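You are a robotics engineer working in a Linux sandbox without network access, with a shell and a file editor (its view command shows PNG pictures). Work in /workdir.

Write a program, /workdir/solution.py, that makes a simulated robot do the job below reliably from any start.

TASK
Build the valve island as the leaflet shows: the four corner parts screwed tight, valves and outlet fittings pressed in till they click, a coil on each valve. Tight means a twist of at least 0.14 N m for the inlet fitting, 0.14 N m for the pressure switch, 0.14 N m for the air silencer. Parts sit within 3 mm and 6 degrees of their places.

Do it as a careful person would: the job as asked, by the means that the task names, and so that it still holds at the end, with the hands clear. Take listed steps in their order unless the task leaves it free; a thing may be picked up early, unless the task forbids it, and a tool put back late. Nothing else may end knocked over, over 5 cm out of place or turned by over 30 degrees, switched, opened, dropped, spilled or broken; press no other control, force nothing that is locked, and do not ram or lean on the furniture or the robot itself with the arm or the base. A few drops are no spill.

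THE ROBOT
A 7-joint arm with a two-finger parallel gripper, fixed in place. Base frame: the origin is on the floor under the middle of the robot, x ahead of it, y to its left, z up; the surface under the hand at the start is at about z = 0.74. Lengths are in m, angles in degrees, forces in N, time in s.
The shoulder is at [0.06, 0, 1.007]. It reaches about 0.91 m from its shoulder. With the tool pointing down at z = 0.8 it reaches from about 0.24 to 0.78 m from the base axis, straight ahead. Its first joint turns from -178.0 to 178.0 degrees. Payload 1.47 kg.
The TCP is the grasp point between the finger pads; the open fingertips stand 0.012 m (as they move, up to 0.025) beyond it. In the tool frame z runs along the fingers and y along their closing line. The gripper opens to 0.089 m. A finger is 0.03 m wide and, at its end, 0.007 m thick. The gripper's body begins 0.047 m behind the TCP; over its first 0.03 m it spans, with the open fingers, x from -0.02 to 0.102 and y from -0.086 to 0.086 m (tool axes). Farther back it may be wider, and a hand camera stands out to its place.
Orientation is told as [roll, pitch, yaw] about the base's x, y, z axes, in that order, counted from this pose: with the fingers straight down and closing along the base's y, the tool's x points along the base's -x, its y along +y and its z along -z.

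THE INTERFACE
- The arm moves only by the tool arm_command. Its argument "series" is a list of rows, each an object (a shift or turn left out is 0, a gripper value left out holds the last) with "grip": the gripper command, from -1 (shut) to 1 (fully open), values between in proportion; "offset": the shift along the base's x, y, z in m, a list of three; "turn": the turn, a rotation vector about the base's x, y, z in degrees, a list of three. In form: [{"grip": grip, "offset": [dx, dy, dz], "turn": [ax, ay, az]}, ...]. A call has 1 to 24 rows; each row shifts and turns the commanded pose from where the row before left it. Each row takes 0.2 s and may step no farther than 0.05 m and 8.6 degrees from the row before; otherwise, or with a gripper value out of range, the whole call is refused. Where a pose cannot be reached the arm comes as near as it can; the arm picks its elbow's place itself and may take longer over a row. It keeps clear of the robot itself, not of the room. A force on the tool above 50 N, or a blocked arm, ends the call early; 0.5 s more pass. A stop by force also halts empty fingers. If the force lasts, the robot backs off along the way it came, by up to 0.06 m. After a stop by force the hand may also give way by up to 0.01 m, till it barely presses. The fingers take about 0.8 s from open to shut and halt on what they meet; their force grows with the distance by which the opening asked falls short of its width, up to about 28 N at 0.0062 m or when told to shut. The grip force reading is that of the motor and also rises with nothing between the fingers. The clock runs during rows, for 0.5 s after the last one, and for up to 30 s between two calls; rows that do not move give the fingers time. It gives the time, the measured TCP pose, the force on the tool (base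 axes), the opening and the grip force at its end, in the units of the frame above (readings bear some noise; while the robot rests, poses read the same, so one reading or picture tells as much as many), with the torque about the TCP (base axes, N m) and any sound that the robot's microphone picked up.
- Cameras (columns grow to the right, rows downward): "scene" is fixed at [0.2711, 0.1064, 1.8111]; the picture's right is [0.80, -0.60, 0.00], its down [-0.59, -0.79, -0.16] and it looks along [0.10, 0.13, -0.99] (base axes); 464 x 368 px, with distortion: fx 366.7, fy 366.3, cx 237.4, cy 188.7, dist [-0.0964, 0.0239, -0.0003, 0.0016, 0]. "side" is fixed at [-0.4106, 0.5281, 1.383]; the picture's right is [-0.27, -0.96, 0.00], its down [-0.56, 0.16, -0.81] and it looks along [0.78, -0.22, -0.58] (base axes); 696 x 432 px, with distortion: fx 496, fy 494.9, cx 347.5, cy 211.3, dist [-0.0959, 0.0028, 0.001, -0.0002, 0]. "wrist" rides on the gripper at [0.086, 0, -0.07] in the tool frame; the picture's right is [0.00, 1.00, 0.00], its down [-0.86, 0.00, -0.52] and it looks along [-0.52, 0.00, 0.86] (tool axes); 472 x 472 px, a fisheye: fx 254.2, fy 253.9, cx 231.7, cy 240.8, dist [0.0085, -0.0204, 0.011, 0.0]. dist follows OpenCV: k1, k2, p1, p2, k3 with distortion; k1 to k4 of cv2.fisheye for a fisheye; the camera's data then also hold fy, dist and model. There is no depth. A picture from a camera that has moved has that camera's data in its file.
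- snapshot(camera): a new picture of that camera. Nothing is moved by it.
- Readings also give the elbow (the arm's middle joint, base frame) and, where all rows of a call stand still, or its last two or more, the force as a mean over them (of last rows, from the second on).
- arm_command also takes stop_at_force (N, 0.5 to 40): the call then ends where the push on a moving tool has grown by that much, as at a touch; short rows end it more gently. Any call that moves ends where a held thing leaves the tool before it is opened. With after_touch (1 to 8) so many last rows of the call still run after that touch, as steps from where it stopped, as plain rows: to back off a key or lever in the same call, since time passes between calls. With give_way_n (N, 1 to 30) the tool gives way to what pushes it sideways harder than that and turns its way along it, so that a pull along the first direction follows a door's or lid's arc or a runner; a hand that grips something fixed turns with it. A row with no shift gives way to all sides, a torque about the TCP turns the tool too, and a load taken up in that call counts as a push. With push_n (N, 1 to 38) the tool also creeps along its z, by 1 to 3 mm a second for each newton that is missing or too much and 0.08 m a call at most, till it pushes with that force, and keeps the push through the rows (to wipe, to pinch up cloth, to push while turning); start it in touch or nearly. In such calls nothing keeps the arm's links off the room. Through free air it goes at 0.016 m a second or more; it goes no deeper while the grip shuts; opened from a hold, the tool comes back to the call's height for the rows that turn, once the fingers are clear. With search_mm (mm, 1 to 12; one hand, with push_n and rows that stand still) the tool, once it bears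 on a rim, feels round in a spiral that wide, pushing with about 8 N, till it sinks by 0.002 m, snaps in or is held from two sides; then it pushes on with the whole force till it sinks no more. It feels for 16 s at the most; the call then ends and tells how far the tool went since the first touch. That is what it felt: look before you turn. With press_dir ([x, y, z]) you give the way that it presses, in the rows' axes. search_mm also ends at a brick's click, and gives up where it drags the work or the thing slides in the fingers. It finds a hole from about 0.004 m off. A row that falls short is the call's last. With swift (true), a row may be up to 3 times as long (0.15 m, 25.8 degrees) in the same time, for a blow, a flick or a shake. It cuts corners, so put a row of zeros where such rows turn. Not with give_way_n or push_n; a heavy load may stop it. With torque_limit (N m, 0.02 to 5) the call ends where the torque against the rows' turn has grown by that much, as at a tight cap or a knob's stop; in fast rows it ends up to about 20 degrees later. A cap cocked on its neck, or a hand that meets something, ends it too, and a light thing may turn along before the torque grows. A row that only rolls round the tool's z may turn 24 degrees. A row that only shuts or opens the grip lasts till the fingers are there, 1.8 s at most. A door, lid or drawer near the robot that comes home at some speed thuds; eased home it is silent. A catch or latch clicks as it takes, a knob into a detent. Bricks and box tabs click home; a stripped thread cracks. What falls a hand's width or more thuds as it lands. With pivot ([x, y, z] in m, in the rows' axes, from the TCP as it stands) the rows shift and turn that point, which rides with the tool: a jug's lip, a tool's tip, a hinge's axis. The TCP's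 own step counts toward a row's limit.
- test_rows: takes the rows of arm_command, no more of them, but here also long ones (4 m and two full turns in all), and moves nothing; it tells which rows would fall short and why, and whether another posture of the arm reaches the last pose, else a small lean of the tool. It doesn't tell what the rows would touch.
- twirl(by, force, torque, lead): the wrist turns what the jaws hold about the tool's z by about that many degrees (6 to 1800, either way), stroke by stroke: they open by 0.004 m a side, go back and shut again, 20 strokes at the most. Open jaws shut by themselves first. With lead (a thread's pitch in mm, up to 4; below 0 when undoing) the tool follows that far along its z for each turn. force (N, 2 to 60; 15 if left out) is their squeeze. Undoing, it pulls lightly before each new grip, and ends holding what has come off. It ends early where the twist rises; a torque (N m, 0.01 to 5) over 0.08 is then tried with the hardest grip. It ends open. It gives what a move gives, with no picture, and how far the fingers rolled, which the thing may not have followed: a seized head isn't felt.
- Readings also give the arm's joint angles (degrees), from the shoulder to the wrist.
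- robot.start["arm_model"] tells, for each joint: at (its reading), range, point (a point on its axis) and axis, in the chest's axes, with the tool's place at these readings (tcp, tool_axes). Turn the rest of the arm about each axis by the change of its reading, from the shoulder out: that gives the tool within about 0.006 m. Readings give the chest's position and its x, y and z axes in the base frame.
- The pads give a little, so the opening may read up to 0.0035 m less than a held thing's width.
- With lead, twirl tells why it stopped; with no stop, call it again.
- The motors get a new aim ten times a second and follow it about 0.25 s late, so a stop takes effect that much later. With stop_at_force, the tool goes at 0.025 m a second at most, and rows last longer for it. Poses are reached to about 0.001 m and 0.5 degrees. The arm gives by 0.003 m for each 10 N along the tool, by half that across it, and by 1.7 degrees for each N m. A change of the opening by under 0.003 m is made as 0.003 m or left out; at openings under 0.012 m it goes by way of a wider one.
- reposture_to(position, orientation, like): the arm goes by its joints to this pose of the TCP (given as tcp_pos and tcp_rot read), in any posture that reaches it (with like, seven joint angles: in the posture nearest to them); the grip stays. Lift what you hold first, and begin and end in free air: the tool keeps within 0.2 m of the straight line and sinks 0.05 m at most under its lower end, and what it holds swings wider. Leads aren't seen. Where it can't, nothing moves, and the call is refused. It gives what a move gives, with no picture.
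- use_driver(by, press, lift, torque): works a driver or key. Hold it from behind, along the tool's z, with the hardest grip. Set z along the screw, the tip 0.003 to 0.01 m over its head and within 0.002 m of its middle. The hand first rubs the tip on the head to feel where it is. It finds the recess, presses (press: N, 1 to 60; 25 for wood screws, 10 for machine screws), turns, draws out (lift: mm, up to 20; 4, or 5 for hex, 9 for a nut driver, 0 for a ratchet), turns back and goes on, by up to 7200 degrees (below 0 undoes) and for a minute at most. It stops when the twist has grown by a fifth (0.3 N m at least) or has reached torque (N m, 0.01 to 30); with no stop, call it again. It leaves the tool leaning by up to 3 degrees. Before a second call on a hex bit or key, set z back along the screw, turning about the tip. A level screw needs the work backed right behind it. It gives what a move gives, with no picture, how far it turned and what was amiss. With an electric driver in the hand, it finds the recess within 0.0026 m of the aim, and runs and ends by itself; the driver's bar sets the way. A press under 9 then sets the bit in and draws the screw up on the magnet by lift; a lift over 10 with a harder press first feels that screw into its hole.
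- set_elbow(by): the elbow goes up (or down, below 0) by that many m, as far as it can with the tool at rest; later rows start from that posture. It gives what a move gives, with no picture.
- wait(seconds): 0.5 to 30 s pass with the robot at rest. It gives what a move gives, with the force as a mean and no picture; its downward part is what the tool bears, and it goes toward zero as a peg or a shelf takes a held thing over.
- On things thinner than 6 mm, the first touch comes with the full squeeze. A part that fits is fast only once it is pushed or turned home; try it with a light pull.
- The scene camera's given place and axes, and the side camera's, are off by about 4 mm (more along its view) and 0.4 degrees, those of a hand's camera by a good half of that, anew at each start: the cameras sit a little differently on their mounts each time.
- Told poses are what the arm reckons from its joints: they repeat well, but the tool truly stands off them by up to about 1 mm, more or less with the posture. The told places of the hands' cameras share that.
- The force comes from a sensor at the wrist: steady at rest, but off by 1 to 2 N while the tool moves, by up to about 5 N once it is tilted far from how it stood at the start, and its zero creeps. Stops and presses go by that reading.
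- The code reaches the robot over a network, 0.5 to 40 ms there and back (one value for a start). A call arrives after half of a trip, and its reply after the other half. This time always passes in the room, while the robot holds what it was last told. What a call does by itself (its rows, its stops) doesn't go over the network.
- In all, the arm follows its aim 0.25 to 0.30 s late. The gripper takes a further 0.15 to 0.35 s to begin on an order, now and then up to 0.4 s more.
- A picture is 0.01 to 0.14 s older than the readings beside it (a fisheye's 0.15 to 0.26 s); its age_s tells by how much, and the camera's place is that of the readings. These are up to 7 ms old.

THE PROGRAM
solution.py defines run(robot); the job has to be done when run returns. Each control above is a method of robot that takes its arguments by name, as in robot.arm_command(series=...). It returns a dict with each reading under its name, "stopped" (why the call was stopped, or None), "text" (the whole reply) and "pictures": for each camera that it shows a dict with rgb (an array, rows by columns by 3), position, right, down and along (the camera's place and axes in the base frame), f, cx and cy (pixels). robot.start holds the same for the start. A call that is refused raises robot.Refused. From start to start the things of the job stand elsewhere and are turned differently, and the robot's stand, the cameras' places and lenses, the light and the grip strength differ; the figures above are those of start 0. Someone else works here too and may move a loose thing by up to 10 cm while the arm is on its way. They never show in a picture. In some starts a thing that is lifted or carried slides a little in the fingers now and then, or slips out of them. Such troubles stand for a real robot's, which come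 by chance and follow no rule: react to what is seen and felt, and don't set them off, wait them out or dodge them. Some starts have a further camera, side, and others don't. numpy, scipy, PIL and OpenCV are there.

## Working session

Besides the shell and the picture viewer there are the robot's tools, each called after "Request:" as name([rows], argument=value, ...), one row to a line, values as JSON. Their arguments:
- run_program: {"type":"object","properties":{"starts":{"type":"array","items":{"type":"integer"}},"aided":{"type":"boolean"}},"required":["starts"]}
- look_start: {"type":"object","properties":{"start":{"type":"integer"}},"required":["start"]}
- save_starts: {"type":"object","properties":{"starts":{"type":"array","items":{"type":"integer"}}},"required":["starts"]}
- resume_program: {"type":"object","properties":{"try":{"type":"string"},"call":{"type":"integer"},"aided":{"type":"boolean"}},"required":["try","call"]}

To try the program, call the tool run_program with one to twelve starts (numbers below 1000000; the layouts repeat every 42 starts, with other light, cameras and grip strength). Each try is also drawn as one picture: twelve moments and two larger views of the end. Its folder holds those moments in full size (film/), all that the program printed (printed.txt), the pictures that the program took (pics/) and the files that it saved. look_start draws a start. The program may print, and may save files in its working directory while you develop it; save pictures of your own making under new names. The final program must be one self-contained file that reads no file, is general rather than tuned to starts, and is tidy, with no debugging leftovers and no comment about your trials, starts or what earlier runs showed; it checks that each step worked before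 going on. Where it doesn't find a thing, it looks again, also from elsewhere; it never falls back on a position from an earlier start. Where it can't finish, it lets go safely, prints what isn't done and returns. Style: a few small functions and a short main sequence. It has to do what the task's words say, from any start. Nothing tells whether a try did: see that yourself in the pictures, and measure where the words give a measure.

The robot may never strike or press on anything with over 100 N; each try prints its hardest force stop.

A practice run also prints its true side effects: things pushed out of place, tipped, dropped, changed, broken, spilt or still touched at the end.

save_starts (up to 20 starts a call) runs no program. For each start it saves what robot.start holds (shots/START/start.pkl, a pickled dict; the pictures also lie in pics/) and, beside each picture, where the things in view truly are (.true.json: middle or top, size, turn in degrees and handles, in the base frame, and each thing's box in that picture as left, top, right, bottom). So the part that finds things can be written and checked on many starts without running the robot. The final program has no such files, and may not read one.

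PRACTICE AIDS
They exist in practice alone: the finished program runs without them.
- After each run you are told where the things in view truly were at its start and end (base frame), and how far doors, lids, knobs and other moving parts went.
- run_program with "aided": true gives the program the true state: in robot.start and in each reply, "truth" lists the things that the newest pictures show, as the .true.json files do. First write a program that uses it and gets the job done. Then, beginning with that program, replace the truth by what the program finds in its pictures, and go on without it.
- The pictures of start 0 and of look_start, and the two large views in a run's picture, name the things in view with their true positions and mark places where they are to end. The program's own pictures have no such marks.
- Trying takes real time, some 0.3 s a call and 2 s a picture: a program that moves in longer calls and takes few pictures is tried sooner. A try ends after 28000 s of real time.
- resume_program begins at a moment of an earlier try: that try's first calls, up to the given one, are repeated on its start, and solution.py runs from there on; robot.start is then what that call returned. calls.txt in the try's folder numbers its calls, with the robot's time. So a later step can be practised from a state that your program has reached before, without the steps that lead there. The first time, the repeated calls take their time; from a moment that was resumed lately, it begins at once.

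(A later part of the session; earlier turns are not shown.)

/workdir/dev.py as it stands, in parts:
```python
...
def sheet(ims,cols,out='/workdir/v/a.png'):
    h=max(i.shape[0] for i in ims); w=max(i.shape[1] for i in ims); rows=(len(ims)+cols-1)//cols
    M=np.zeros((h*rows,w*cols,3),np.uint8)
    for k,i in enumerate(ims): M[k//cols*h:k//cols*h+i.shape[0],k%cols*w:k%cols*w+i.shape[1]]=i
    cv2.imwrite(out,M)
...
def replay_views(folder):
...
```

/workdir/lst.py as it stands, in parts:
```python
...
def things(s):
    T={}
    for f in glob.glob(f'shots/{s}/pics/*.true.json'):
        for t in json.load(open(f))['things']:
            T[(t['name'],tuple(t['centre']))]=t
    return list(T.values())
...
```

```bash
cd /workdir && cat src/b_view.py
```

```text
# ---------------------------------------------------------------- pictures


def tool_pose(reading):
    R = Rotation.from_euler("xyz", reading["tcp_rot"], degrees=True).as_matrix() @ FINGERS_DOWN
    return pose(np.array(reading["tcp_pos"]) * 1000, R)


MOUNT = pose([85.7, 0, -70.3], np.array([[0, -0.8558, -0.5173], [1, 0, 0], [0, -0.5173, 0.8558]]))


class Camera:
    """The wrist camera: its lens, the errors of its told pose and its white balance."""

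    def __init__(self, data):
        self.focal, self.centre = np.array([data["f"], data["fy"]]), np.array([data["cx"], data["cy"]])
        self.bend = np.r_[data["dist"][::-1], 1]
        self.offsets, self.offset, self.correction, self.white = [], np.zeros(3), np.eye(4), np.ones(3)


class View:
    """One wrist picture with the pose at which it was taken."""

    def __init__(self, camera, reading, data):
        self.camera, self.raw = camera, data["rgb"]
        self.told = pose(np.array(data["position"]) * 1000, np.array([data["right"], data["down"], data["along"]]).T)
        camera.offsets.append((self.told - tool_pose(reading) @ MOUNT)[:3, 3])
        camera.offset = np.mean(camera.offsets[:8], 0)
        self.hand = Thing("hand", pose(-camera.offset) @ self.told @ np.linalg.inv(MOUNT), hand(round(reading["width"] * 1000), False))
        self.rgb = cv2.GaussianBlur(self.raw.astype(np.float32), (0, 0), 0.6) / 180

    @property
    def T(self):
        T = self.told @ self.camera.correction
        T[:3, 3] -= self.camera.offset
        return T

    @property
    def eye(self):
        return self.T[:3, 3]

    def project(self, points):
        T = self.T
        q = (points - T[:3, 3]) @ T[:3, :3]
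        r = np.hypot(q[..., 0], q[..., 1]) + 1e-9
        angle = np.minimum(np.arctan2(r, q[..., 2]), 1.3)
        scale = angle * np.polyval(self.camera.bend, angle * angle) / r
        return q[..., :2] * scale[..., None] * self.camera.focal + self.camera.centre

    def rays(self, pixels):
        xy = (pixels - self.camera.centre) / self.camera.focal
        r = np.linalg.norm(xy, axis=-1, keepdims=True)
        angle = r / np.polyval(self.camera.bend, r * r)
        return np.concatenate([unit(xy) * np.sin(angle), np.cos(angle)], -1) @ self.T[:3, :3].T

    def shows(self, pixels):
        """Whether pixels lie in the lens's circle and above the gripper's body."""
        u, v = pixels[..., 0], pixels[..., 1]
        return (u > 3) & (u < 468) & (v > 3) & (v < 385) & (np.linalg.norm(pixels - self.camera.centre, axis=-1) < 265)

    def sample(self, pixels):
        return np.stack([map_coordinates(self.rgb[..., c], [pixels[..., 1], pixels[..., 0]], order=1, mode="nearest")
                         for c in range(3)], -1)


def match_edges(thing, view, others, reach, pieces=None):
    """Looks for the thing's edges within reach pixels of where they should show.

    Gives the model points, the pixels found, the edge normals and the weights of the matches."""
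    eye = view.eye
    local, tangent, piece = thing.shape.edges(spot(np.linalg.inv(thing.T), eye))
    rays = apply(thing.T, local) - eye
    distance = np.linalg.norm(rays, axis=1)
    aside = unit(np.cross(tangent @ thing.T[:3, :3].T, rays)) * distance[:, None] / 450
    depth, hit, colour = (a.reshape(2, -1) for a in cast([thing, view.hand, *others], eye, np.vstack([rays + aside, rays - aside])))
    pixel = view.project(eye + rays)
    change = PALETTE[colour[0]] - PALETTE[colour[1]]
    tinted = np.isin(colour, [NAMES.index(n) for n in ("table", "white", "plate", "steel")], invert=True).any(0)
    usable = ((hit == piece).any(0) & ((depth.min(0) - 1) * distance > -5) & view.shows(pixel)
              & (np.linalg.norm(change, axis=1) > 0.2) & (colour != NAMES.index("hand")).all(0)
              & (tinted | (colour != NAMES.index("steel")).all(0)))
    if pieces is not None:
        usable &= np.isin(piece, pieces)
    local, pixel, change = local[usable], pixel[usable], change[usable]
    normal = unit(view.project(eye + (rays + aside)[usable]) - pixel)
    steps = np.arange(-np.ceil(reach) - 1, np.ceil(reach) + 1.1, 0.5)
    profile = np.einsum("nsc,nc->ns", view.sample(pixel[:, None] + steps[:, None] * normal[:, None]), unit(change))
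    slope, steps = profile[:, 2:] - profile[:, :-2], steps[1:-1]
    left, middle, right = slope[:, :-2], slope[:, 1:-1], slope[:, 2:]
    peaks = np.where((middle >= left) & (middle >= right), np.maximum(middle, 0), 0)
    best = np.arange(len(peaks)), (peaks * np.exp(-(steps[1:-1] / reach) ** 2)).argmax(1)
    shift = steps[1:-1][best[1]] + np.clip((right - left)[best] / (4 * (2 * middle - left - right)[best] + 1e-9), -0.25, 0.25)
    weight = np.clip(peaks[best] / np.linalg.norm(change, axis=1) / 0.12, 0, 1) ** 2
    return local, pixel + shift[:, None] * normal, normal, weight


def misfit(T, views, matches):
    """Distances in pixels between the model's edges and the matched ones."""
    return np.concatenate([np.sum((view.project(apply(T, local)) - pixel) * normal, 1)
                           for view, (local, pixel, normal, _) in zip(views, matches)])


def nudged(T, step, centre=(0, 0, 0), axes=np.eye(3)):
    """A pose shifted by step[:3] and turned by step[3:] about one of its points."""
    R = turn(step[..., 3:] @ axes.T) @ T[..., :3, :3]
    return pose(spot(T, centre) + step[..., :3] @ axes.T - R @ np.asarray(centre, float), R)


def fit(thing, views, others, freedom, reaches=(4, 2, 1.5), pieces=None, axes=np.eye(3), camera=None):
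    """Moves the thing onto its edges in the views, within the given six spreads; a camera is calibrated along with it.

    Gives the share of the expected edges that were found."""
    start, centre, mount = thing.T, thing.shape.centre.mean(0), camera and camera.correction
    freedom = np.r_[freedom, [2, 2, 2, 0.3, 0.3, 0.3] if camera else []]
    free = np.flatnonzero(freedom)
    values = np.zeros(len(free))

    def errors(values):
        step = np.zeros(12)
        step[free] = values * freedom[free]
        thing.T = nudged(start, step[:6], centre, axes)
        if camera:
            camera.correction = nudged(mount, step[6:])
        return misfit(thing.T, views, matches)

    for reach in reaches:
        matches = [match_edges(thing, view, others, reach, pieces) for view in views]
        weight = np.concatenate([m[3] for m in matches])
        if len(weight) < 8:
            return 0.0
        for _ in range(4):
            error = errors(values)
            slopes = np.stack([(errors(values + 1e-3 * e) - error) / 1e-3 for e in np.eye(len(free))], 1)
            pull = slopes.T * weight / (1 + (error / (0.3 * reach)) ** 2) ** 2
            values = values - np.linalg.solve(pull @ slopes + np.eye(len(free)), pull @ error + values)
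        error = errors(values)
    return float(np.mean(weight * np.exp(-error ** 2)))


def climb(score, poses, spreads, centre=(0, 0, 0), keep=8, rounds=6, tries=30):
    """Improves the best of many poses by ever smaller random steps. Gives poses and scores, best first."""
    values = np.concatenate([score(poses[i:i + 4000]) for i in range(0, len(poses), 4000)])
    best = np.argsort(-values)[:keep]
    poses, random = poses[best], np.random.default_rng(0)
    for k in range(rounds):
        steps = random.normal(size=(tries, 6)) * spreads * 0.7 ** k
        steps[0] = 0
        trials = nudged(poses[:, None], steps, centre)
        values = score(trials.reshape(-1, 4, 4)).reshape(len(poses), tries)
        poses = trials[np.arange(len(poses)), values.argmax(1)]
    order = np.argsort(-values.max(1))
    return poses[order], values.max(1)[order]


# ---------------------------------------------------------------- finding the manifold, the trays and the leaflet


def outline_score(kind, views, band=7):
    """Scores poses by how much brighter the picture is just inside the thing's top edge than just outside it."""
    shape = SHAPES[kind]
    (a, b, c), centre = shape.half[0], shape.centre[0]
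    side = np.repeat([X, Y, -X, -Y], 6, 0)
    rim = centre + c * Z + (side + np.cross(Z, side) * np.tile(spread(1, 1 / 3), 4)[:, None]) * [a, b, 0]
    points = np.vstack([rim - band * side, rim + (band + c) * side])
    pictures = []
    for view in views:
        light = np.log(cv2.GaussianBlur(view.rgb.mean(2), (0, 0), 1.5) + 0.05)
        pixels = grid(np.arange(0, 472, 4), np.arange(0, 472, 4))[:, ::-1]
        clear = view.shows(pixels) & (cast([view.hand], view.eye, view.rays(pixels))[1] < 0)
        clear = cv2.erode(clear.reshape(118, 118).astype(np.uint8), np.ones((3, 3))).repeat(4, 0).repeat(4, 1)
        pictures.append(np.where(clear, light, np.nan))

    def score(poses):
        total, seen = 0, 0
        for view, light in zip(views, pictures):
            u, v = np.moveaxis(view.project(apply(poses, points)).round().astype(int).clip(0, 471), -1, 0)
            contrast = (light[v, u][:, :24] - light[v, u][:, 24:]).clip(-0.25, 0.25) * 4
            total, seen = total + np.nan_to_num(contrast), seen + np.isfinite(contrast)
        return (total / (seen + 0.2)).mean(1)
    return score


def flat_poses(kind, frame, xs, ys, yaws):
    x, y, yaw = grid(xs, ys, yaws).T
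    return frame @ pose(np.c_[x, y, 0 * x], about(Z, yaw)) @ RESTING[kind]


SLIDING = (20, 20, 0, 0, 0, 10)
RING_PIECES = range(1, 17)


def find_manifold(views, frame, others=()):
    """The manifold somewhere round the frame's origin: a bright slab whose orange and blue rings fit."""
    span = np.arange(-192, 193, 12)
    poses, _ = climb(outline_score("manifold", views), flat_poses("manifold", frame, span, span, np.arange(0, 180, 6)),
                     (6, 6, 0, 0, 0, 3), keep=12)
    tried = []
    for T in poses:
        if all(np.linalg.norm(T[:3, 3] - thing.T[:3, 3]) > 15 for _, thing in tried):
            for half_turn in (0, 180):
                thing = Thing("manifold", T @ pose(R=about(Z, half_turn)))
                fit(thing, views, others, SLIDING, (6, 3), [0])
                tried.append((fit(thing, views, others, SLIDING, (3, 2, 1.5), RING_PIECES), thing))
    return max(tried, key=lambda pair: pair[0])


def find_slab(kind, views, frame, xs, ys, yaws, others):
    poses, _ = climb(outline_score(kind, views), flat_poses(kind, frame, xs, ys, yaws), (6, 6, 0, 0, 0, 2))
    thing = Thing(kind, poses[0])
    if fit(thing, views, others, SLIDING, (6, 3, 2)) < 0.2:
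        raise Trouble(f"a {kind} was not found")
    return thing
```

```bash
cd /workdir && cat src/d_arm.py src/e_world.py
```

```text
# ---------------------------------------------------------------- moving

AXIS = np.array([60.0, 0.0, 0.0])
OPEN = 88.8


class Trouble(Exception):
    """A step that did not work out."""


class Relief:
    """The height of the highest thing over every square millimetre."""
    CORNER, SIZE = np.array([-500, -900]), (1700, 2100)

    def __init__(self, things, grow=0):
        self.z = np.full(self.SIZE, TABLE, np.float32)
        for thing in things:
            (x, y), patch = self.patch(thing.shape, thing.T.tobytes())
            window = self.z[x:x + patch.shape[0], y:y + patch.shape[1]]
            np.maximum(window, patch, out=window)
        disc = cv2.getStructuringElement(cv2.MORPH_ELLIPSE if abs(grow) < 3 else cv2.MORPH_RECT, (2 * abs(grow) + 1,) * 2)
        self.z = cv2.dilate(self.z, disc) if grow >= 0 else cv2.erode(self.z, disc)

    @classmethod
    @lru_cache(60)
    def patch(cls, shape, packed_pose):
        thing = Thing("", np.frombuffer(packed_pose).reshape(4, 4), shape)
        hull = apply(thing.T, shape.hull)[:, :2] - cls.CORNER
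        low, high = (np.clip(v, 0, cls.SIZE).astype(int) for v in (hull.min(0) - 1, hull.max(0) + 3))
        points = grid(np.arange(low[0], high[0]), np.arange(low[1], high[1]), [0]) + np.r_[cls.CORNER, 0]
        eye = points.mean(0) + 1e6 * Z
        depth = np.concatenate([cast([thing], eye, part - eye)[0] for part in np.array_split(points, len(points) // 5000 + 1)])
        return low, (1e6 * (1 - np.minimum(depth, 1))).reshape(high - low).astype(np.float32)

    def at(self, points):
        x, y = (np.clip(points[..., k] - self.CORNER[k] + 0.5, 0, self.SIZE[k] - 1).astype(int) for k in (0, 1))
        return self.z[x, y]

    def gap(self, points):
        """How far each set of points stays above everything."""
        return (points[..., 2] - self.at(points)).min(-1)


def to_polar(T):
    """Azimuth, radius and height of tool poses, then yaw from the azimuth, roll and tilt."""
    x, y, z = np.moveaxis(T[..., :3, 3] - AXIS, -1, 0)
    azimuth = np.degrees(np.arctan2(y, x))
    yaw, roll, tilt = Rotation.from_matrix(T[..., :3, :3] @ FINGERS_DOWN).as_euler("ZXY", degrees=True).T
    return np.stack([azimuth, np.hypot(x, y), z, (yaw - azimuth) % 360, roll, tilt], -1)


def from_polar(values):
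    azimuth, radius, z, yaw, roll, tilt = np.moveaxis(np.asarray(values, float), -1, 0)
    p = AXIS + about(Z, azimuth) @ X * radius[..., None] + np.multiply.outer(z, Z)
    return pose(p, about(Z, azimuth + yaw) @ about(X, roll) @ about(Y, tilt) @ FINGERS_DOWN)


def between(corners, step=47, angle=8.2):
    """Tool poses along a chain of polar corners, no more than a row apart."""
    poses = []
    for a, b in zip(corners[:-1], corners[1:]):
        fine = from_polar(np.linspace(a, b, 21))
        way = np.linalg.norm(np.diff(fine[:, :3, 3], axis=0), axis=1).max()
        roll = np.degrees(Rotation.from_matrix(fine[1:, :3, :3] @ fine[:-1, :3, :3].transpose(0, 2, 1)).magnitude()).max()
        poses += list(from_polar(np.linspace(a, b, int(np.ceil(20 * max(way / step, roll / angle) - 1e-3)) + 1))[1:])
    return np.array(poses or [from_polar(corners[-1])])


class Kinematics:
    def __init__(self, start):
        model, chest, origin = start["arm_model"], np.array(start["chest axes"]).T, np.array(start["chest position"])
        self.at, self.limits = np.array(model["at"]), np.array(model["range"]).T
        self.points, self.axes = (np.array(model["point"]) @ chest.T + origin) * 1000, unit(np.array(model["axis"]) @ chest.T)
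        self.tool = pose((chest @ model["tcp"] + origin) * 1000, chest @ np.array(model["tool_axes"]).T)

    def forward(self, q):
        T, points, axes = np.tile(np.eye(4), (len(q), 1, 1)), [], []
        for point, axis, angle in zip(self.points, self.axes, (q - self.at).T):
            points.append(spot(T, point))
            axes.append(T[:, :3, :3] @ axis)
            R = about(axis, angle)
            T = T @ pose(point - R @ point, R)
        return T @ self.tool, np.stack(points, 1), np.stack(axes, 1)

    def solve(self, poses):
        """Joint angles with the elbow up, a strain (infinite where out of reach) and points round the wrist."""
        wrist, polar = poses[:, :3, 3] - 230 * poses[:, :3, 2] - AXIS, to_polar(poses)
        q = np.tile([0.0, 10, 0, 105, 0, 65, 0], (len(poses), 1))
        q[:, 0] = np.degrees(np.arctan2(wrist[:, 1], wrist[:, 0]))
        q[:, 6] = 180 - polar[:, 3]
        moving = [0, 1, 3, 4, 5, 6]
        for _ in range(16):
            T, points, axes = self.forward(q)
            twist = Rotation.from_matrix(poses[:, :3, :3] @ T[:, :3, :3].transpose(0, 2, 1)).as_rotvec()
            error = np.hstack([(poses - T)[:, :3, 3] / 300, twist])
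            J = np.concatenate([np.cross(axes, T[:, None, :3, 3] - points) / 300, axes], 2)[:, moving]
            step = np.linalg.solve(J @ J.transpose(0, 2, 1) + 1e-3 * np.eye(6), J @ error[..., None])[..., 0]
            q[:, moving] += np.degrees(step / np.maximum(1, np.abs(step).max(1, keepdims=True) / 0.4))
        excess = np.c_[(np.abs(q[:, 6]) - 125) / 40, (np.abs(q[:, 4]) - 60) / 50, (45 - q[:, 5]) / 30,
                       (q[:, 5] - 115) / 25, (55 - q[:, 3]) / 22, (q[:, 3] - 145) / 22].clip(0)
        fine = (np.linalg.norm(error, axis=1) < 3e-3) & (excess.max(1) < 1)
        joints = np.stack([points[:, 6], points[:, 5], 0.7 * points[:, 5] + 0.3 * points[:, 3]], 1)
        return q, np.where(fine, (excess ** 2).sum(1), np.inf), (joints[:, :, None] + 60 * directions(20)).reshape(len(q), -1, 3)


class Arm:
    """Moves the tool through poses and keeps the newest reading."""

    def __init__(self, robot):
        self.robot, self.reading, self.aim = robot, robot.start, tool_pose(robot.start)
        self.kinematics = Kinematics(robot.start)

    @property
    def T(self):
        return tool_pose(self.reading)

    @property
    def width(self):
        return self.reading["width"] * 1000

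    def call(self, name, **arguments):
        """Calls a control that leaves the arm wherever it ends."""
        self.reading = getattr(self.robot, name)(**arguments)
        self.aim = self.T
        return self.reading

    def follow(self, poses, width=None, rest=0, **options):
        """Steps through the poses; gives the reason if that ended early."""
        rows = []
        for T in poses:
            twist = Rotation.from_matrix(T[:3, :3] @ self.aim[:3, :3].T).as_rotvec(degrees=True)
            rows.append({"offset": ((T - self.aim)[:3, 3] / 1000).tolist(), "turn": twist.tolist()})
            self.aim = T
        rows += [{} for _ in range(rest)]
        if width is not None:
            rows[0]["grip"] = float(np.clip(2 * width / OPEN - 1, -1, 1))
        for first in range(0, len(rows), 24):
            self.reading = self.robot.arm_command(series=rows[first:first + 24], **options)
            if self.reading["stopped"] or "out of reach" in self.reading["text"]:
                self.aim = self.T
                return self.reading["stopped"] or "out of reach"
        return None

    def shift(self, by, step=40, **options):
        n = int(np.linalg.norm(by) / step) + 1
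        return self.follow(pose(np.outer(np.arange(1, n + 1) / n, by)) @ self.aim, **options)

    def grip(self, width):
        self.follow([], width, rest=1)

    def repost(self, T):
        """Goes to a pose in free air by the joints, ending with the elbow up."""
        q = self.kinematics.solve(T[None])[0][0]
        angles = Rotation.from_matrix(T[:3, :3] @ FINGERS_DOWN).as_euler("xyz", degrees=True)
        self.call("reposture_to", position=(T[:3, 3] / 1000).tolist(), orientation=angles.tolist(), like=q.tolist())

    def route(self, start, goal, relief, points):
        """Poses from start to goal that carry the points (tool axes) over everything, or None."""
        a, b = to_polar(start), to_polar(goal)
        hubs = [np.r_[v[0], np.clip(v[1], 300, 600), v[2], np.clip(v[3], 35, 325), 0, 0] for v in (a, b)]
        upright = np.abs(np.r_[a[4:], b[4:]]).max() < 20 or abs(a[3] - b[3]) < 40
        for middle in ([[], hubs] if upright else [hubs]):
            corners = np.array([a, *middle, b])
            lift = max(0, 8 - relief.gap(apply(between(corners, 14, 4), points)).min())
            poses = between(np.vstack([a, corners + lift * np.eye(6)[2], b]) if lift else corners)
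            q, strain, wrist = self.kinematics.solve(poses)
            if np.isfinite(strain[min(2, len(poses) - 1):]).all() and relief.gap(wrist).min() > 0 and poses[:, 2, 3].max() < 1150:
                return poses
        return None


# ---------------------------------------------------------------- looking round


def work_azimuth(data):
    """Roughly where the coloured parts lie, from the fixed camera's picture."""
    rgb = data["rgb"] + 10.0
    tint = np.log(rgb / np.median(rgb.reshape(-1, 3), 0))
    tint -= tint.mean(2, keepdims=True)
    v, u = np.nonzero((np.ptp(tint, axis=2) > 0.6) & ((tint[..., 0] > 0) | (np.abs(tint[..., 1] - tint[..., 2]) > 0.3)))
    rays = np.c_[(u - data["cx"]) / data["f"], (v - data["cy"]) / data["f"], 1 + 0 * u]
    rays, eye = rays @ np.array([data["right"], data["down"], data["along"]]), np.array(data["position"]) * 1000
    x, y, _ = (eye + rays * (TABLE - eye[2]) / rays[:, 2:] - AXIS).T
    azimuths = np.degrees(np.arctan2(y, x))[np.abs(np.hypot(x, y) - 535) < 315]
    return np.mean(np.percentile(azimuths, [10, 90])) + 10 if len(azimuths) > 20 else None


class Cell:
    """The robot and what it knows of the things on the table."""

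    def __init__(self, robot):
        self.robot, self.arm, self.camera = robot, Arm(robot), Camera(robot.start["pictures"]["wrist"])
        self.views, self.parts, self.trays, self.keep_out = [], [], [], []
        self.manifold = self.leaflet = self.frame = self.held = None

    def things(self, *without):
        things = [self.manifold, self.leaflet, *self.trays, *self.parts]
        return [thing for thing in things if thing and thing not in without]

    def relief(self, grow, *without):
        return Relief(self.things(*without) + self.keep_out, grow)

    def snap(self):
        picture = self.robot.snapshot(camera="wrist")["pictures"]["wrist"]
        self.views = self.views[-24:] + [View(self.camera, self.arm.reading, picture)]
        return self.views[-1]

    def outline(self, width=None):
        """Points round the hand and what it holds, in tool axes."""
        points = hand(round(width or self.arm.width)).hull[::3]
        return np.vstack([points, apply(self.held.T, self.held.shape.hull)]) if self.held else points

    def go(self, goals, width=None):
        """Moves to the first of the goals that can be reached; gives its number."""
        relief, points = self.relief(9), self.outline(max(width or 0, self.arm.width))
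        for k, goal in enumerate(goals):
            poses = self.arm.route(self.arm.aim, goal, relief, points)
            if poses is not None:
                stopped = self.arm.follow(poses, width, rest=2)
                if stopped:
                    raise Trouble(f"the arm stopped on its way: {stopped}")
                return k
        raise Trouble("no free way")

    def look(self, point, distance, yaw=None, width=None):
        """A picture of a point from above, with the tool's yaw near the given or the present one."""
        azimuth, wanted = to_polar(pose(point))[0], to_polar(self.arm.aim)[3]
        wanted = wanted if yaw is None else (yaw - azimuth) % 360
        yaws, leans, extras = grid(np.r_[wanted, np.arange(40, 321, 20)], [0, 15, 30], [0, 25, 50, 100]).T
        lean = about(about(Z, azimuth) @ -Y, leans)
        R = lean @ about(Z, azimuth + yaws) @ FINGERS_DOWN
        goals = pose(point + lean @ Z * (distance + extras)[:, None] - R @ MOUNT[:3, 3], R)
        cost = np.abs(yaws - wanted) / 90 + leans / 10 + extras / 30 + self.arm.kinematics.solve(goals)[1]
        cost[self.relief(9).gap(apply(goals, self.outline(width))) < 8] = np.inf
        self.go(goals[np.argsort(cost)[:min(12, np.isfinite(cost).sum())]], width)
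        return self.snap()


def overview(cell, azimuth):
    """A picture from high over the table's front."""
    cell.go([from_polar([azimuth, 410, 1090, 90, 0, 0])], OPEN)
    return cell.snap()


def find_furniture(cell):
    """Finds the manifold, the leaflet and the trays, and calibrates the camera on the manifold's rings."""
    arm, here = cell.arm, to_polar(cell.arm.T)
    guess = work_azimuth(cell.robot.start["pictures"]["scene"])
    guess = here[0] if guess is None else guess
    arm.shift(Z * max(0, 1070 - here[2]))
    arm.repost(from_polar([guess, 410, 1090, 90, 0, 0]))
    for azimuth in guess + np.array([0, 25, -25, 50, -50]):
        frame = pose(from_polar([azimuth, 460, 0, 0, 0, 0])[:3, 3], about(Z, azimuth - 90))
        quality, manifold = find_manifold([overview(cell, azimuth)], frame)
        if quality > 0.3:
            break
    else:
        raise Trouble("the manifold was not found")
    azimuth = to_polar(manifold.T)[0]
    for offset in (-40, -15, 15, 40):
        overview(cell, azimuth + offset)
    frame, views = pose(manifold.T[:3, 3] * [1, 1, 0], about(Z, azimuth - 90)), cell.views
    cell.manifold, yaws, span = manifold, np.arange(-44, 45, 4), np.arange(-210, 211, 14)
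    cell.leaflet = find_slab("leaflet", views, frame, span, np.arange(40, 310, 14), yaws, cell.things())
    cell.trays = [find_slab("tray", views, frame, side * np.arange(170, 450, 14), span, yaws, cell.things()) for side in (-1, 1)]
    left, right = (tray.T[:3, 3] for tray in cell.trays)
    cell.frame = pose(left * [1, 1, 0], swing(X, unit(right - left)))
    cell.keep_out = [Thing("aside", cell.frame, Shape(("table", TABLE, 870, (100, 150), -250, 270), step=50)),
                     Thing("aside", cell.frame, Shape(("table", TABLE, 1300, (50, 300), -300, -100), step=50))]
    for yaw in (60, 180, 300):
        cell.look(manifold.T[:3, 3] + about(Z, azimuth + yaw) @ X * -15, 180, azimuth + yaw)
    for pieces, reaches in (([0], (6, 3)), (RING_PIECES, (4, 2, 1.5, 1.5))):
        quality = fit(manifold, cell.views, cell.things(manifold), SLIDING, reaches, pieces, camera=cell.camera)
    if quality < 0.3:
        raise Trouble("the camera could not be calibrated")


def survey(cell):
    """Pictures of the trays and of the table round them."""
    yaw = np.degrees(np.arctan2(*cell.frame[1::-1, 1])) + 180
    places = [(cell.trays[0], 150), (cell.trays[0], -100), (cell.manifold, -80), (cell.trays[1], -100), (cell.trays[1], 170)]
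    return [cell.look(thing.T[:3, 3] + cell.frame[:3, 1] * back, 270, yaw, OPEN) for thing, back in places]
```

```bash
cd /workdir && cat dev.py rec.py solution.py lst.py
```

```text
import sys; sys.path.insert(0,'/workdir')
import json,pickle,glob,time,os
from main import *
import main
def old_view(png,cam):
    c=json.load(open(png[:-4]+'.json')); rgb=cv2.imread(png)[...,::-1].copy()
    return View(cam,{'tcp_pos':c['tcp'],'tcp_rot':c['rpy'],'width':c['width']},rgb)
def start_of(s): return pickle.load(open(f'/workdir/shots/{s}/start.pkl','rb'))
def yaw_of(T): return np.degrees(np.arctan2(T[1,0],T[0,0]))
def overlay(view,things,k=2,others=(),col=(0,255,255),all_edges=False):
    i=cv2.resize(view.raw[...,::-1],None,fx=k,fy=k,interpolation=cv2.INTER_CUBIC).copy()
    for t in things:
        local,tan,piece=t.shape.edges(spot(np.linalg.inv(t.T),view.eye)); W=apply(t.T,local); rays=W-view.eye
        d,h,c=cast([t],view.eye,rays); ok=(d-1)*np.linalg.norm(rays,axis=1)>-1.5
        for u,v in view.project(W[ok]):
            u,v=int(round((u+.5)*k-.5)),int(round((v+.5)*k-.5))
            if 0<=u<i.shape[1]-1 and 0<=v<i.shape[0]-1: i[v:v+1+(k>1),u:u+1+(k>1)]=col
    return i
def sheet(ims,cols,out='/workdir/v/a.png'):
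    h=max(i.shape[0] for i in ims); w=max(i.shape[1] for i in ims); rows=(len(ims)+cols-1)//cols
    M=np.zeros((h*rows,w*cols,3),np.uint8)
    for k,i in enumerate(ims): M[k//cols*h:k//cols*h+i.shape[0],k%cols*w:k%cols*w+i.shape[1]]=i
    cv2.imwrite(out,M)
from rec import read
def replay_views(folder):
    L=read(folder); cam=Camera(L[0][2]['pictures']['wrist']); V=[]; last=L[0][2]; notes=[]
    for n,kw,r in L[1:]:
        if n=='note': notes.append((len(V),r))
        elif n=='snapshot': V.append(View(cam,last,r['pictures']['wrist']))
        elif 'tcp_pos' in r: last=r
    F=[r for k,r in notes if r[0]=='furniture'][0]; cam.correction=F[3]
    return cam,V,[Thing(k,T) for k,T in F[1]],F[2],L
"""dev only: records every call"""
import pickle,time,cv2,numpy as np,os
class Rec:
    def __init__(s,robot):
        s._r=robot; s.start=robot.start; s.Refused=robot.Refused; s._f=open('log.pkl','wb'); s.n=0
        pickle.dump(('start',{},pack(robot.start)),s._f)
    def __getattr__(s,name):
        def call(**kw):
            try: r=getattr(s._r,name)(**kw)
            except s._r.Refused as e:
                pickle.dump((name,kw,{'refused':str(e)}),s._f); s._f.flush(); raise
            s.n+=1; s.t=r.get('t'); pickle.dump((name,kw,pack(r)),s._f); s._f.flush(); return r
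        return call
    def note(s,*a): pickle.dump(('note',{},a),s._f); s._f.flush()
def pack(r):
    r=dict(r); r['pictures']={k:{**v,'rgb':cv2.imencode('.png',v['rgb'])[1]} for k,v in r.get('pictures',{}).items()}; return r
def read(folder):
    out=[]
    with open(folder+'/log.pkl','rb') as f:
        while True:
            try: n,kw,r=pickle.load(f)
            except Exception: break
            if n!='note':
                for v in r.get('pictures',{}).values(): v['rgb']=cv2.imdecode(v['rgb'],1)
            out.append((n,kw,r))
    return out
import sys; sys.path.insert(0,'/workdir')
from main import *
from rec import Rec
import time
def run(robot):
    robot=Rec(robot); cell=Cell(robot); t0=time.time()
    find_furniture(cell)
    c=cell.camera.correction
    print('t',robot.t,'M',cell.manifold.T[:3,3].round(1),'corr',c[:3,3].round(2),Rotation.from_matrix(c[:3,:3]).as_rotvec(degrees=True).round(2),len(cell.views))
    survey(cell)
    robot.note('furniture',[(t.kind,t.T) for t in cell.things()],cell.frame,cell.camera.correction,cell.camera.offset)
    truth=robot.start['truth']; L=[t for t in truth if t['tilt']>10]
    L=[t for t in L if t['name']!='outlet fitting'][:2]+[t for t in L if t['name']=='outlet fitting'][:1]+[t for t in truth if t['tilt']<10 and t['name']=='air valve'][:1]
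    P=[np.array(t['centre'])*1e3 for t in L]+[cell.trays[1].T[:3,3]+cell.frame[:3,1]*180,cell.trays[1].T[:3,3]+cell.frame[:3,1]*70]
    for p in P:
        for dy in (0,1):
            try:
                y=to_polar(pose(p))[0]+(130,220)[dy]
                cell.look(p+about(Z,y)@X*(0,-70)[dy],170,y,40)
            except Trouble as e: print(e)
    print('t',robot.t,'real',round(time.time()-t0))
import json,glob,sys,pickle
import numpy as np
def things(s):
    T={}
    for f in glob.glob(f'shots/{s}/pics/*.true.json'):
        for t in json.load(open(f))['things']:
            T[(t['name'],tuple(t['centre']))]=t
    return list(T.values())
if __name__=='__main__':
    names={}
    for s in range(40):
        T=things(s)
        d=pickle.load(open(f'shots/{s}/start.pkl','rb'))
        print(s,len(T),d['tcp_pos'],d['tcp_rot'],list(d['pictures']))
        for t in sorted(T,key=lambda t:t['name']):
            names.setdefault(t['name'],set()).add(tuple(t['size']))
            if t['name']=='valve manifold' or (t['name'] in('air valve','solenoid coil') and t['foot_top_z'][0]<0.745 and s<12): print('    ',t['name'],t['centre'],t['yaw'],t['tilt'],t['foot_top_z'])
    print(names)
```

```bash
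cd /workdir && cat > t1.py <<'E'
from dev import *
cam,V,F,frame,L=replay_views('runs/012_start1')
print(len(V))
sheet([v.raw[...,::-1] for v in V[8:14]],3)
T=L[0][2]['truth']; print(T[0]); 
for t in T: print(t['name'],np.round(np.array(t['centre'])*1e3,1),t['yaw'],t['tilt'],t['size'])
E
python3 t1.py
```

```text
25
{'name': 'valve manifold', 'centre': [0.436, 0.002, 0.753], 'size': [0.27, 0.136, 0.027], 'yaw': 29.0, 'tilt': 0, 'foot_top_z': [0.74, 0.767]}
valve manifold [436.   2. 753.] 29.0 0 [0.27, 0.136, 0.027]
solenoid coil [432. 362. 767.] 62.0 0 [0.022, 0.022, 0.022]
solenoid coil [431. 269. 767.] 132.0 0 [0.022, 0.022, 0.022]
solenoid coil [355. 253. 767.] -21.0 0 [0.022, 0.022, 0.022]
solenoid coil [325. 412. 767.] 6.0 0 [0.022, 0.022, 0.022]
air valve [507. 410. 781.] -88.0 0 [0.022, 0.054, 0.069]
outlet fitting [ 355. -206.  761.] -89.0 0 [0.014, 0.014, 0.029]
outlet fitting [ 415. -205.  761.] -89.0 0 [0.014, 0.014, 0.029]
air valve [512. 290. 781.] -88.0 0 [0.022, 0.054, 0.069]
outlet fitting [ 355. -266.  761.] -89.0 0 [0.014, 0.014, 0.029]
outlet fitting [ 415. -265.  761.] -89.0 0 [0.014, 0.014, 0.029]
air valve [384. 154. 774.] -15.0 34 [0.022, 0.054, 0.069]
outlet fitting [ 291. -333.  747.] 175.0 90 [0.014, 0.014, 0.029]
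outlet fitting [ 416. -325.  761.] -89.0 0 [0.014, 0.014, 0.029]
air valve [421. 132. 751.] 57.0 90 [0.022, 0.054, 0.069]
outlet fitting [ 298. -386.  747.] -82.0 90 [0.014, 0.014, 0.029]
```

View /workdir/v/a.png

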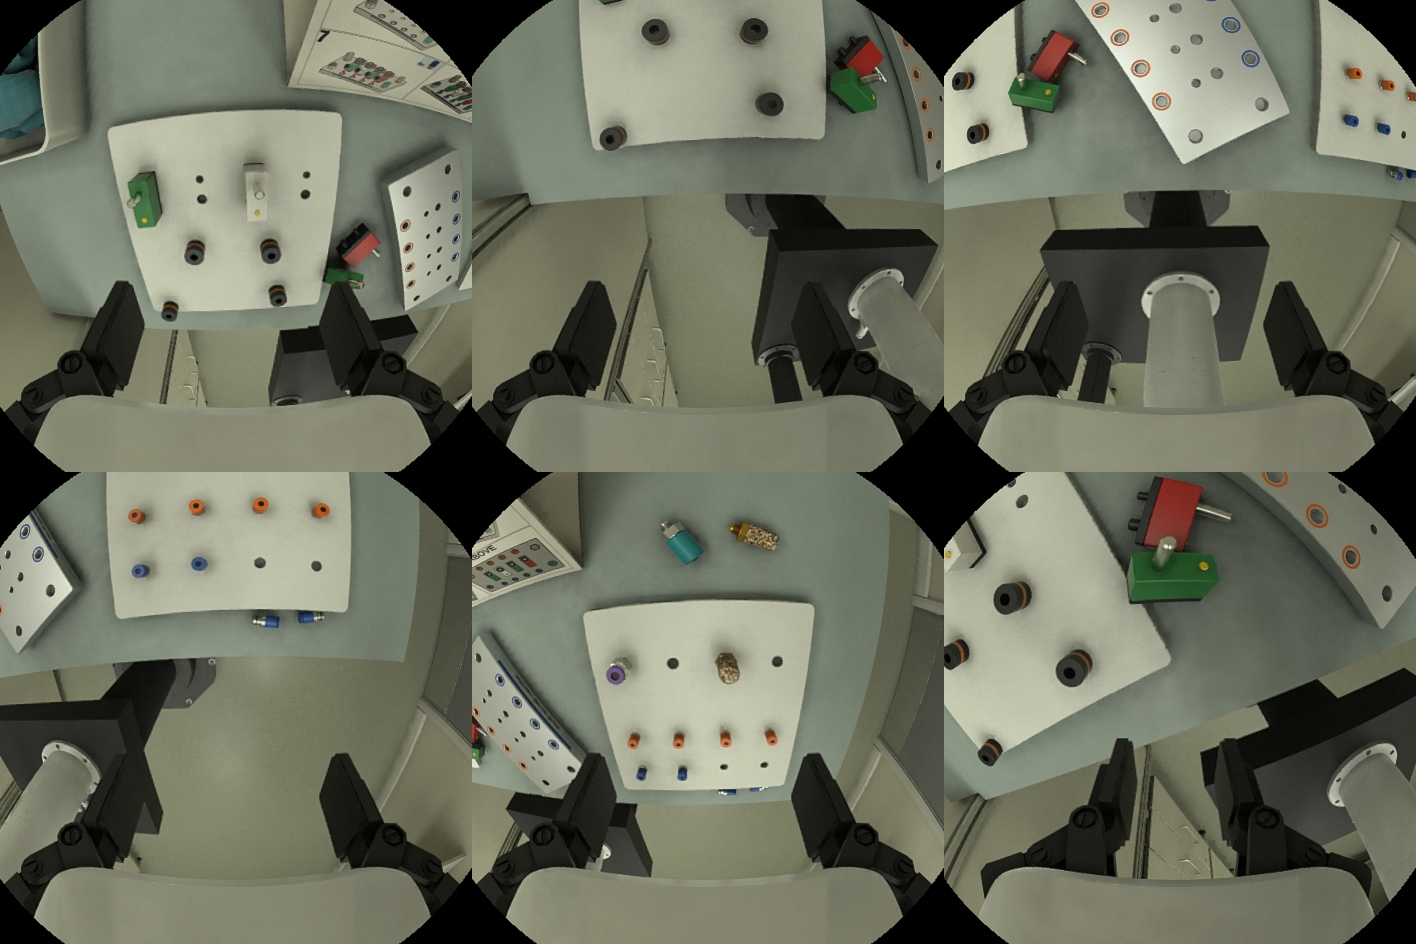

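```bash
cd /workdir && cat > t1.py <<'E'
from lst import *
from collections import Counter
C=Counter()
for s in range(40):
    T=things(s); out=[]
    for t in sorted(T,key=lambda t:t['name']):
        if t['name'] in('valve manifold',): continue
        f=t['foot_top_z'][0]
        if t['tilt']<3 and (abs(f-0.747)<0.0015 or (t['name']=='solenoid coil' and abs(f-.756)<.002)): continue
        c=np.array(t['centre'])*1e3
        out.append(f"{t['name'].split()[-1][:4]}:{t['tilt']}/{f*1e3:.0f}/r{np.hypot(c[0]-60,c[1]):.0f}")
    print(s,len(T),' '.join(out))
E
python3 t1.py
```

```text
0 16 valv:0/740/r572 fitt:90/740/r494 fitt:90/740/r544 fitt:90/740/r417
1 16 valv:34/733/r359 valv:90/740/r384 fitt:90/737/r405 fitt:90/740/r453
2 16 valv:90/740/r541 fitt:90/739/r362 fitt:90/740/r442
3 16 valv:0/740/r481 fitt:90/740/r306 coil:90/735/r446 coil:0/740/r371
4 16 valv:0/740/r380 fitt:90/740/r325 fitt:90/740/r490 fitt:90/740/r428
5 16 fitt:90/740/r354 fitt:90/737/r508 fitt:90/740/r461 coil:90/735/r489 coil:90/740/r377
6 16 valv:90/740/r591 coil:90/740/r316
7 16 valv:90/740/r627 valv:103/734/r492 fitt:90/739/r486 fitt:90/740/r454 coil:0/740/r731 coil:90/740/r494
8 16 valv:0/740/r553 fitt:90/739/r422 fitt:90/740/r482 coil:90/740/r466 coil:0/740/r439 coil:0/740/r360
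9 16 valv:90/740/r395 valv:90/740/r646 fitt:90/740/r567 fitt:90/740/r461 coil:90/735/r551
10 16 valv:90/740/r353 fitt:90/740/r390 fitt:90/739/r428
11 16 valv:90/740/r433 fitt:90/739/r446
12 16 fitt:90/740/r459 fitt:90/739/r405 fitt:90/740/r524
13 16 fitt:90/739/r383 fitt:90/740/r371 fitt:90/740/r424 coil:90/735/r618
14 16 valv:0/740/r572 fitt:90/740/r567 fitt:90/740/r542 fitt:90/740/r486 coil:90/740/r357 coil:0/740/r391
15 16 fitt:90/740/r297 fitt:90/739/r308 fitt:90/737/r308 coil:90/735/r494
16 16 valv:90/740/r380 valv:90/740/r411 valv:90/740/r558 fitt:90/739/r441
17 16 valv:90/740/r380 fitt:90/740/r376 fitt:90/740/r464 fitt:90/740/r534 coil:90/740/r452
18 16 valv:90/740/r393 fitt:90/740/r525 fitt:90/740/r456 coil:90/740/r257
19 16 valv:90/740/r356 valv:90/740/r591 fitt:90/740/r296 fitt:90/740/r408 fitt:90/737/r251 coil:90/735/r422
20 16 valv:90/740/r663 valv:90/740/r445 fitt:90/740/r410 fitt:90/740/r561 fitt:90/740/r396 fitt:90/740/r460
21 16 fitt:90/740/r454 fitt:90/740/r499 coil:180/740/r569
22 16 valv:90/740/r391 fitt:90/740/r589 fitt:90/740/r454 fitt:90/740/r529 fitt:90/740/r484 coil:0/740/r496 coil:90/740/r501
23 16 fitt:90/740/r421 fitt:90/740/r259 fitt:90/740/r316 fitt:90/740/r361 fitt:90/740/r286
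24 16 fitt:90/740/r372 fitt:90/740/r335
25 16 fitt:90/740/r410 fitt:90/740/r390 coil:0/740/r459
26 16 valv:90/740/r387 fitt:90/740/r425 coil:90/735/r544 coil:90/735/r469
27 16 fitt:90/739/r406 coil:90/740/r379
28 16 fitt:90/739/r456 fitt:90/740/r496
29 16 valv:90/740/r666 fitt:90/740/r571
30 16 valv:90/740/r599 fitt:90/739/r441 fitt:90/739/r381 fitt:90/740/r484 coil:90/740/r491
31 16 valv:90/740/r424 fitt:90/740/r394
32 16 valv:90/740/r699 fitt:90/740/r446
33 16 valv:90/740/r663 fitt:90/740/r381 fitt:90/740/r428
34 16 valv:90/740/r438 fitt:90/740/r373 fitt:90/740/r445 coil:0/740/r505
35 16 fitt:90/740/r249 fitt:90/740/r254 coil:90/740/r403
36 16 fitt:90/740/r394 coil:0/740/r476
37 16 fitt:90/740/r470 fitt:90/740/r529 coil:90/735/r539
38 16 fitt:90/740/r306 fitt:90/740/r436 fitt:90/737/r415
39 16 fitt:90/739/r325 fitt:90/740/r395
```

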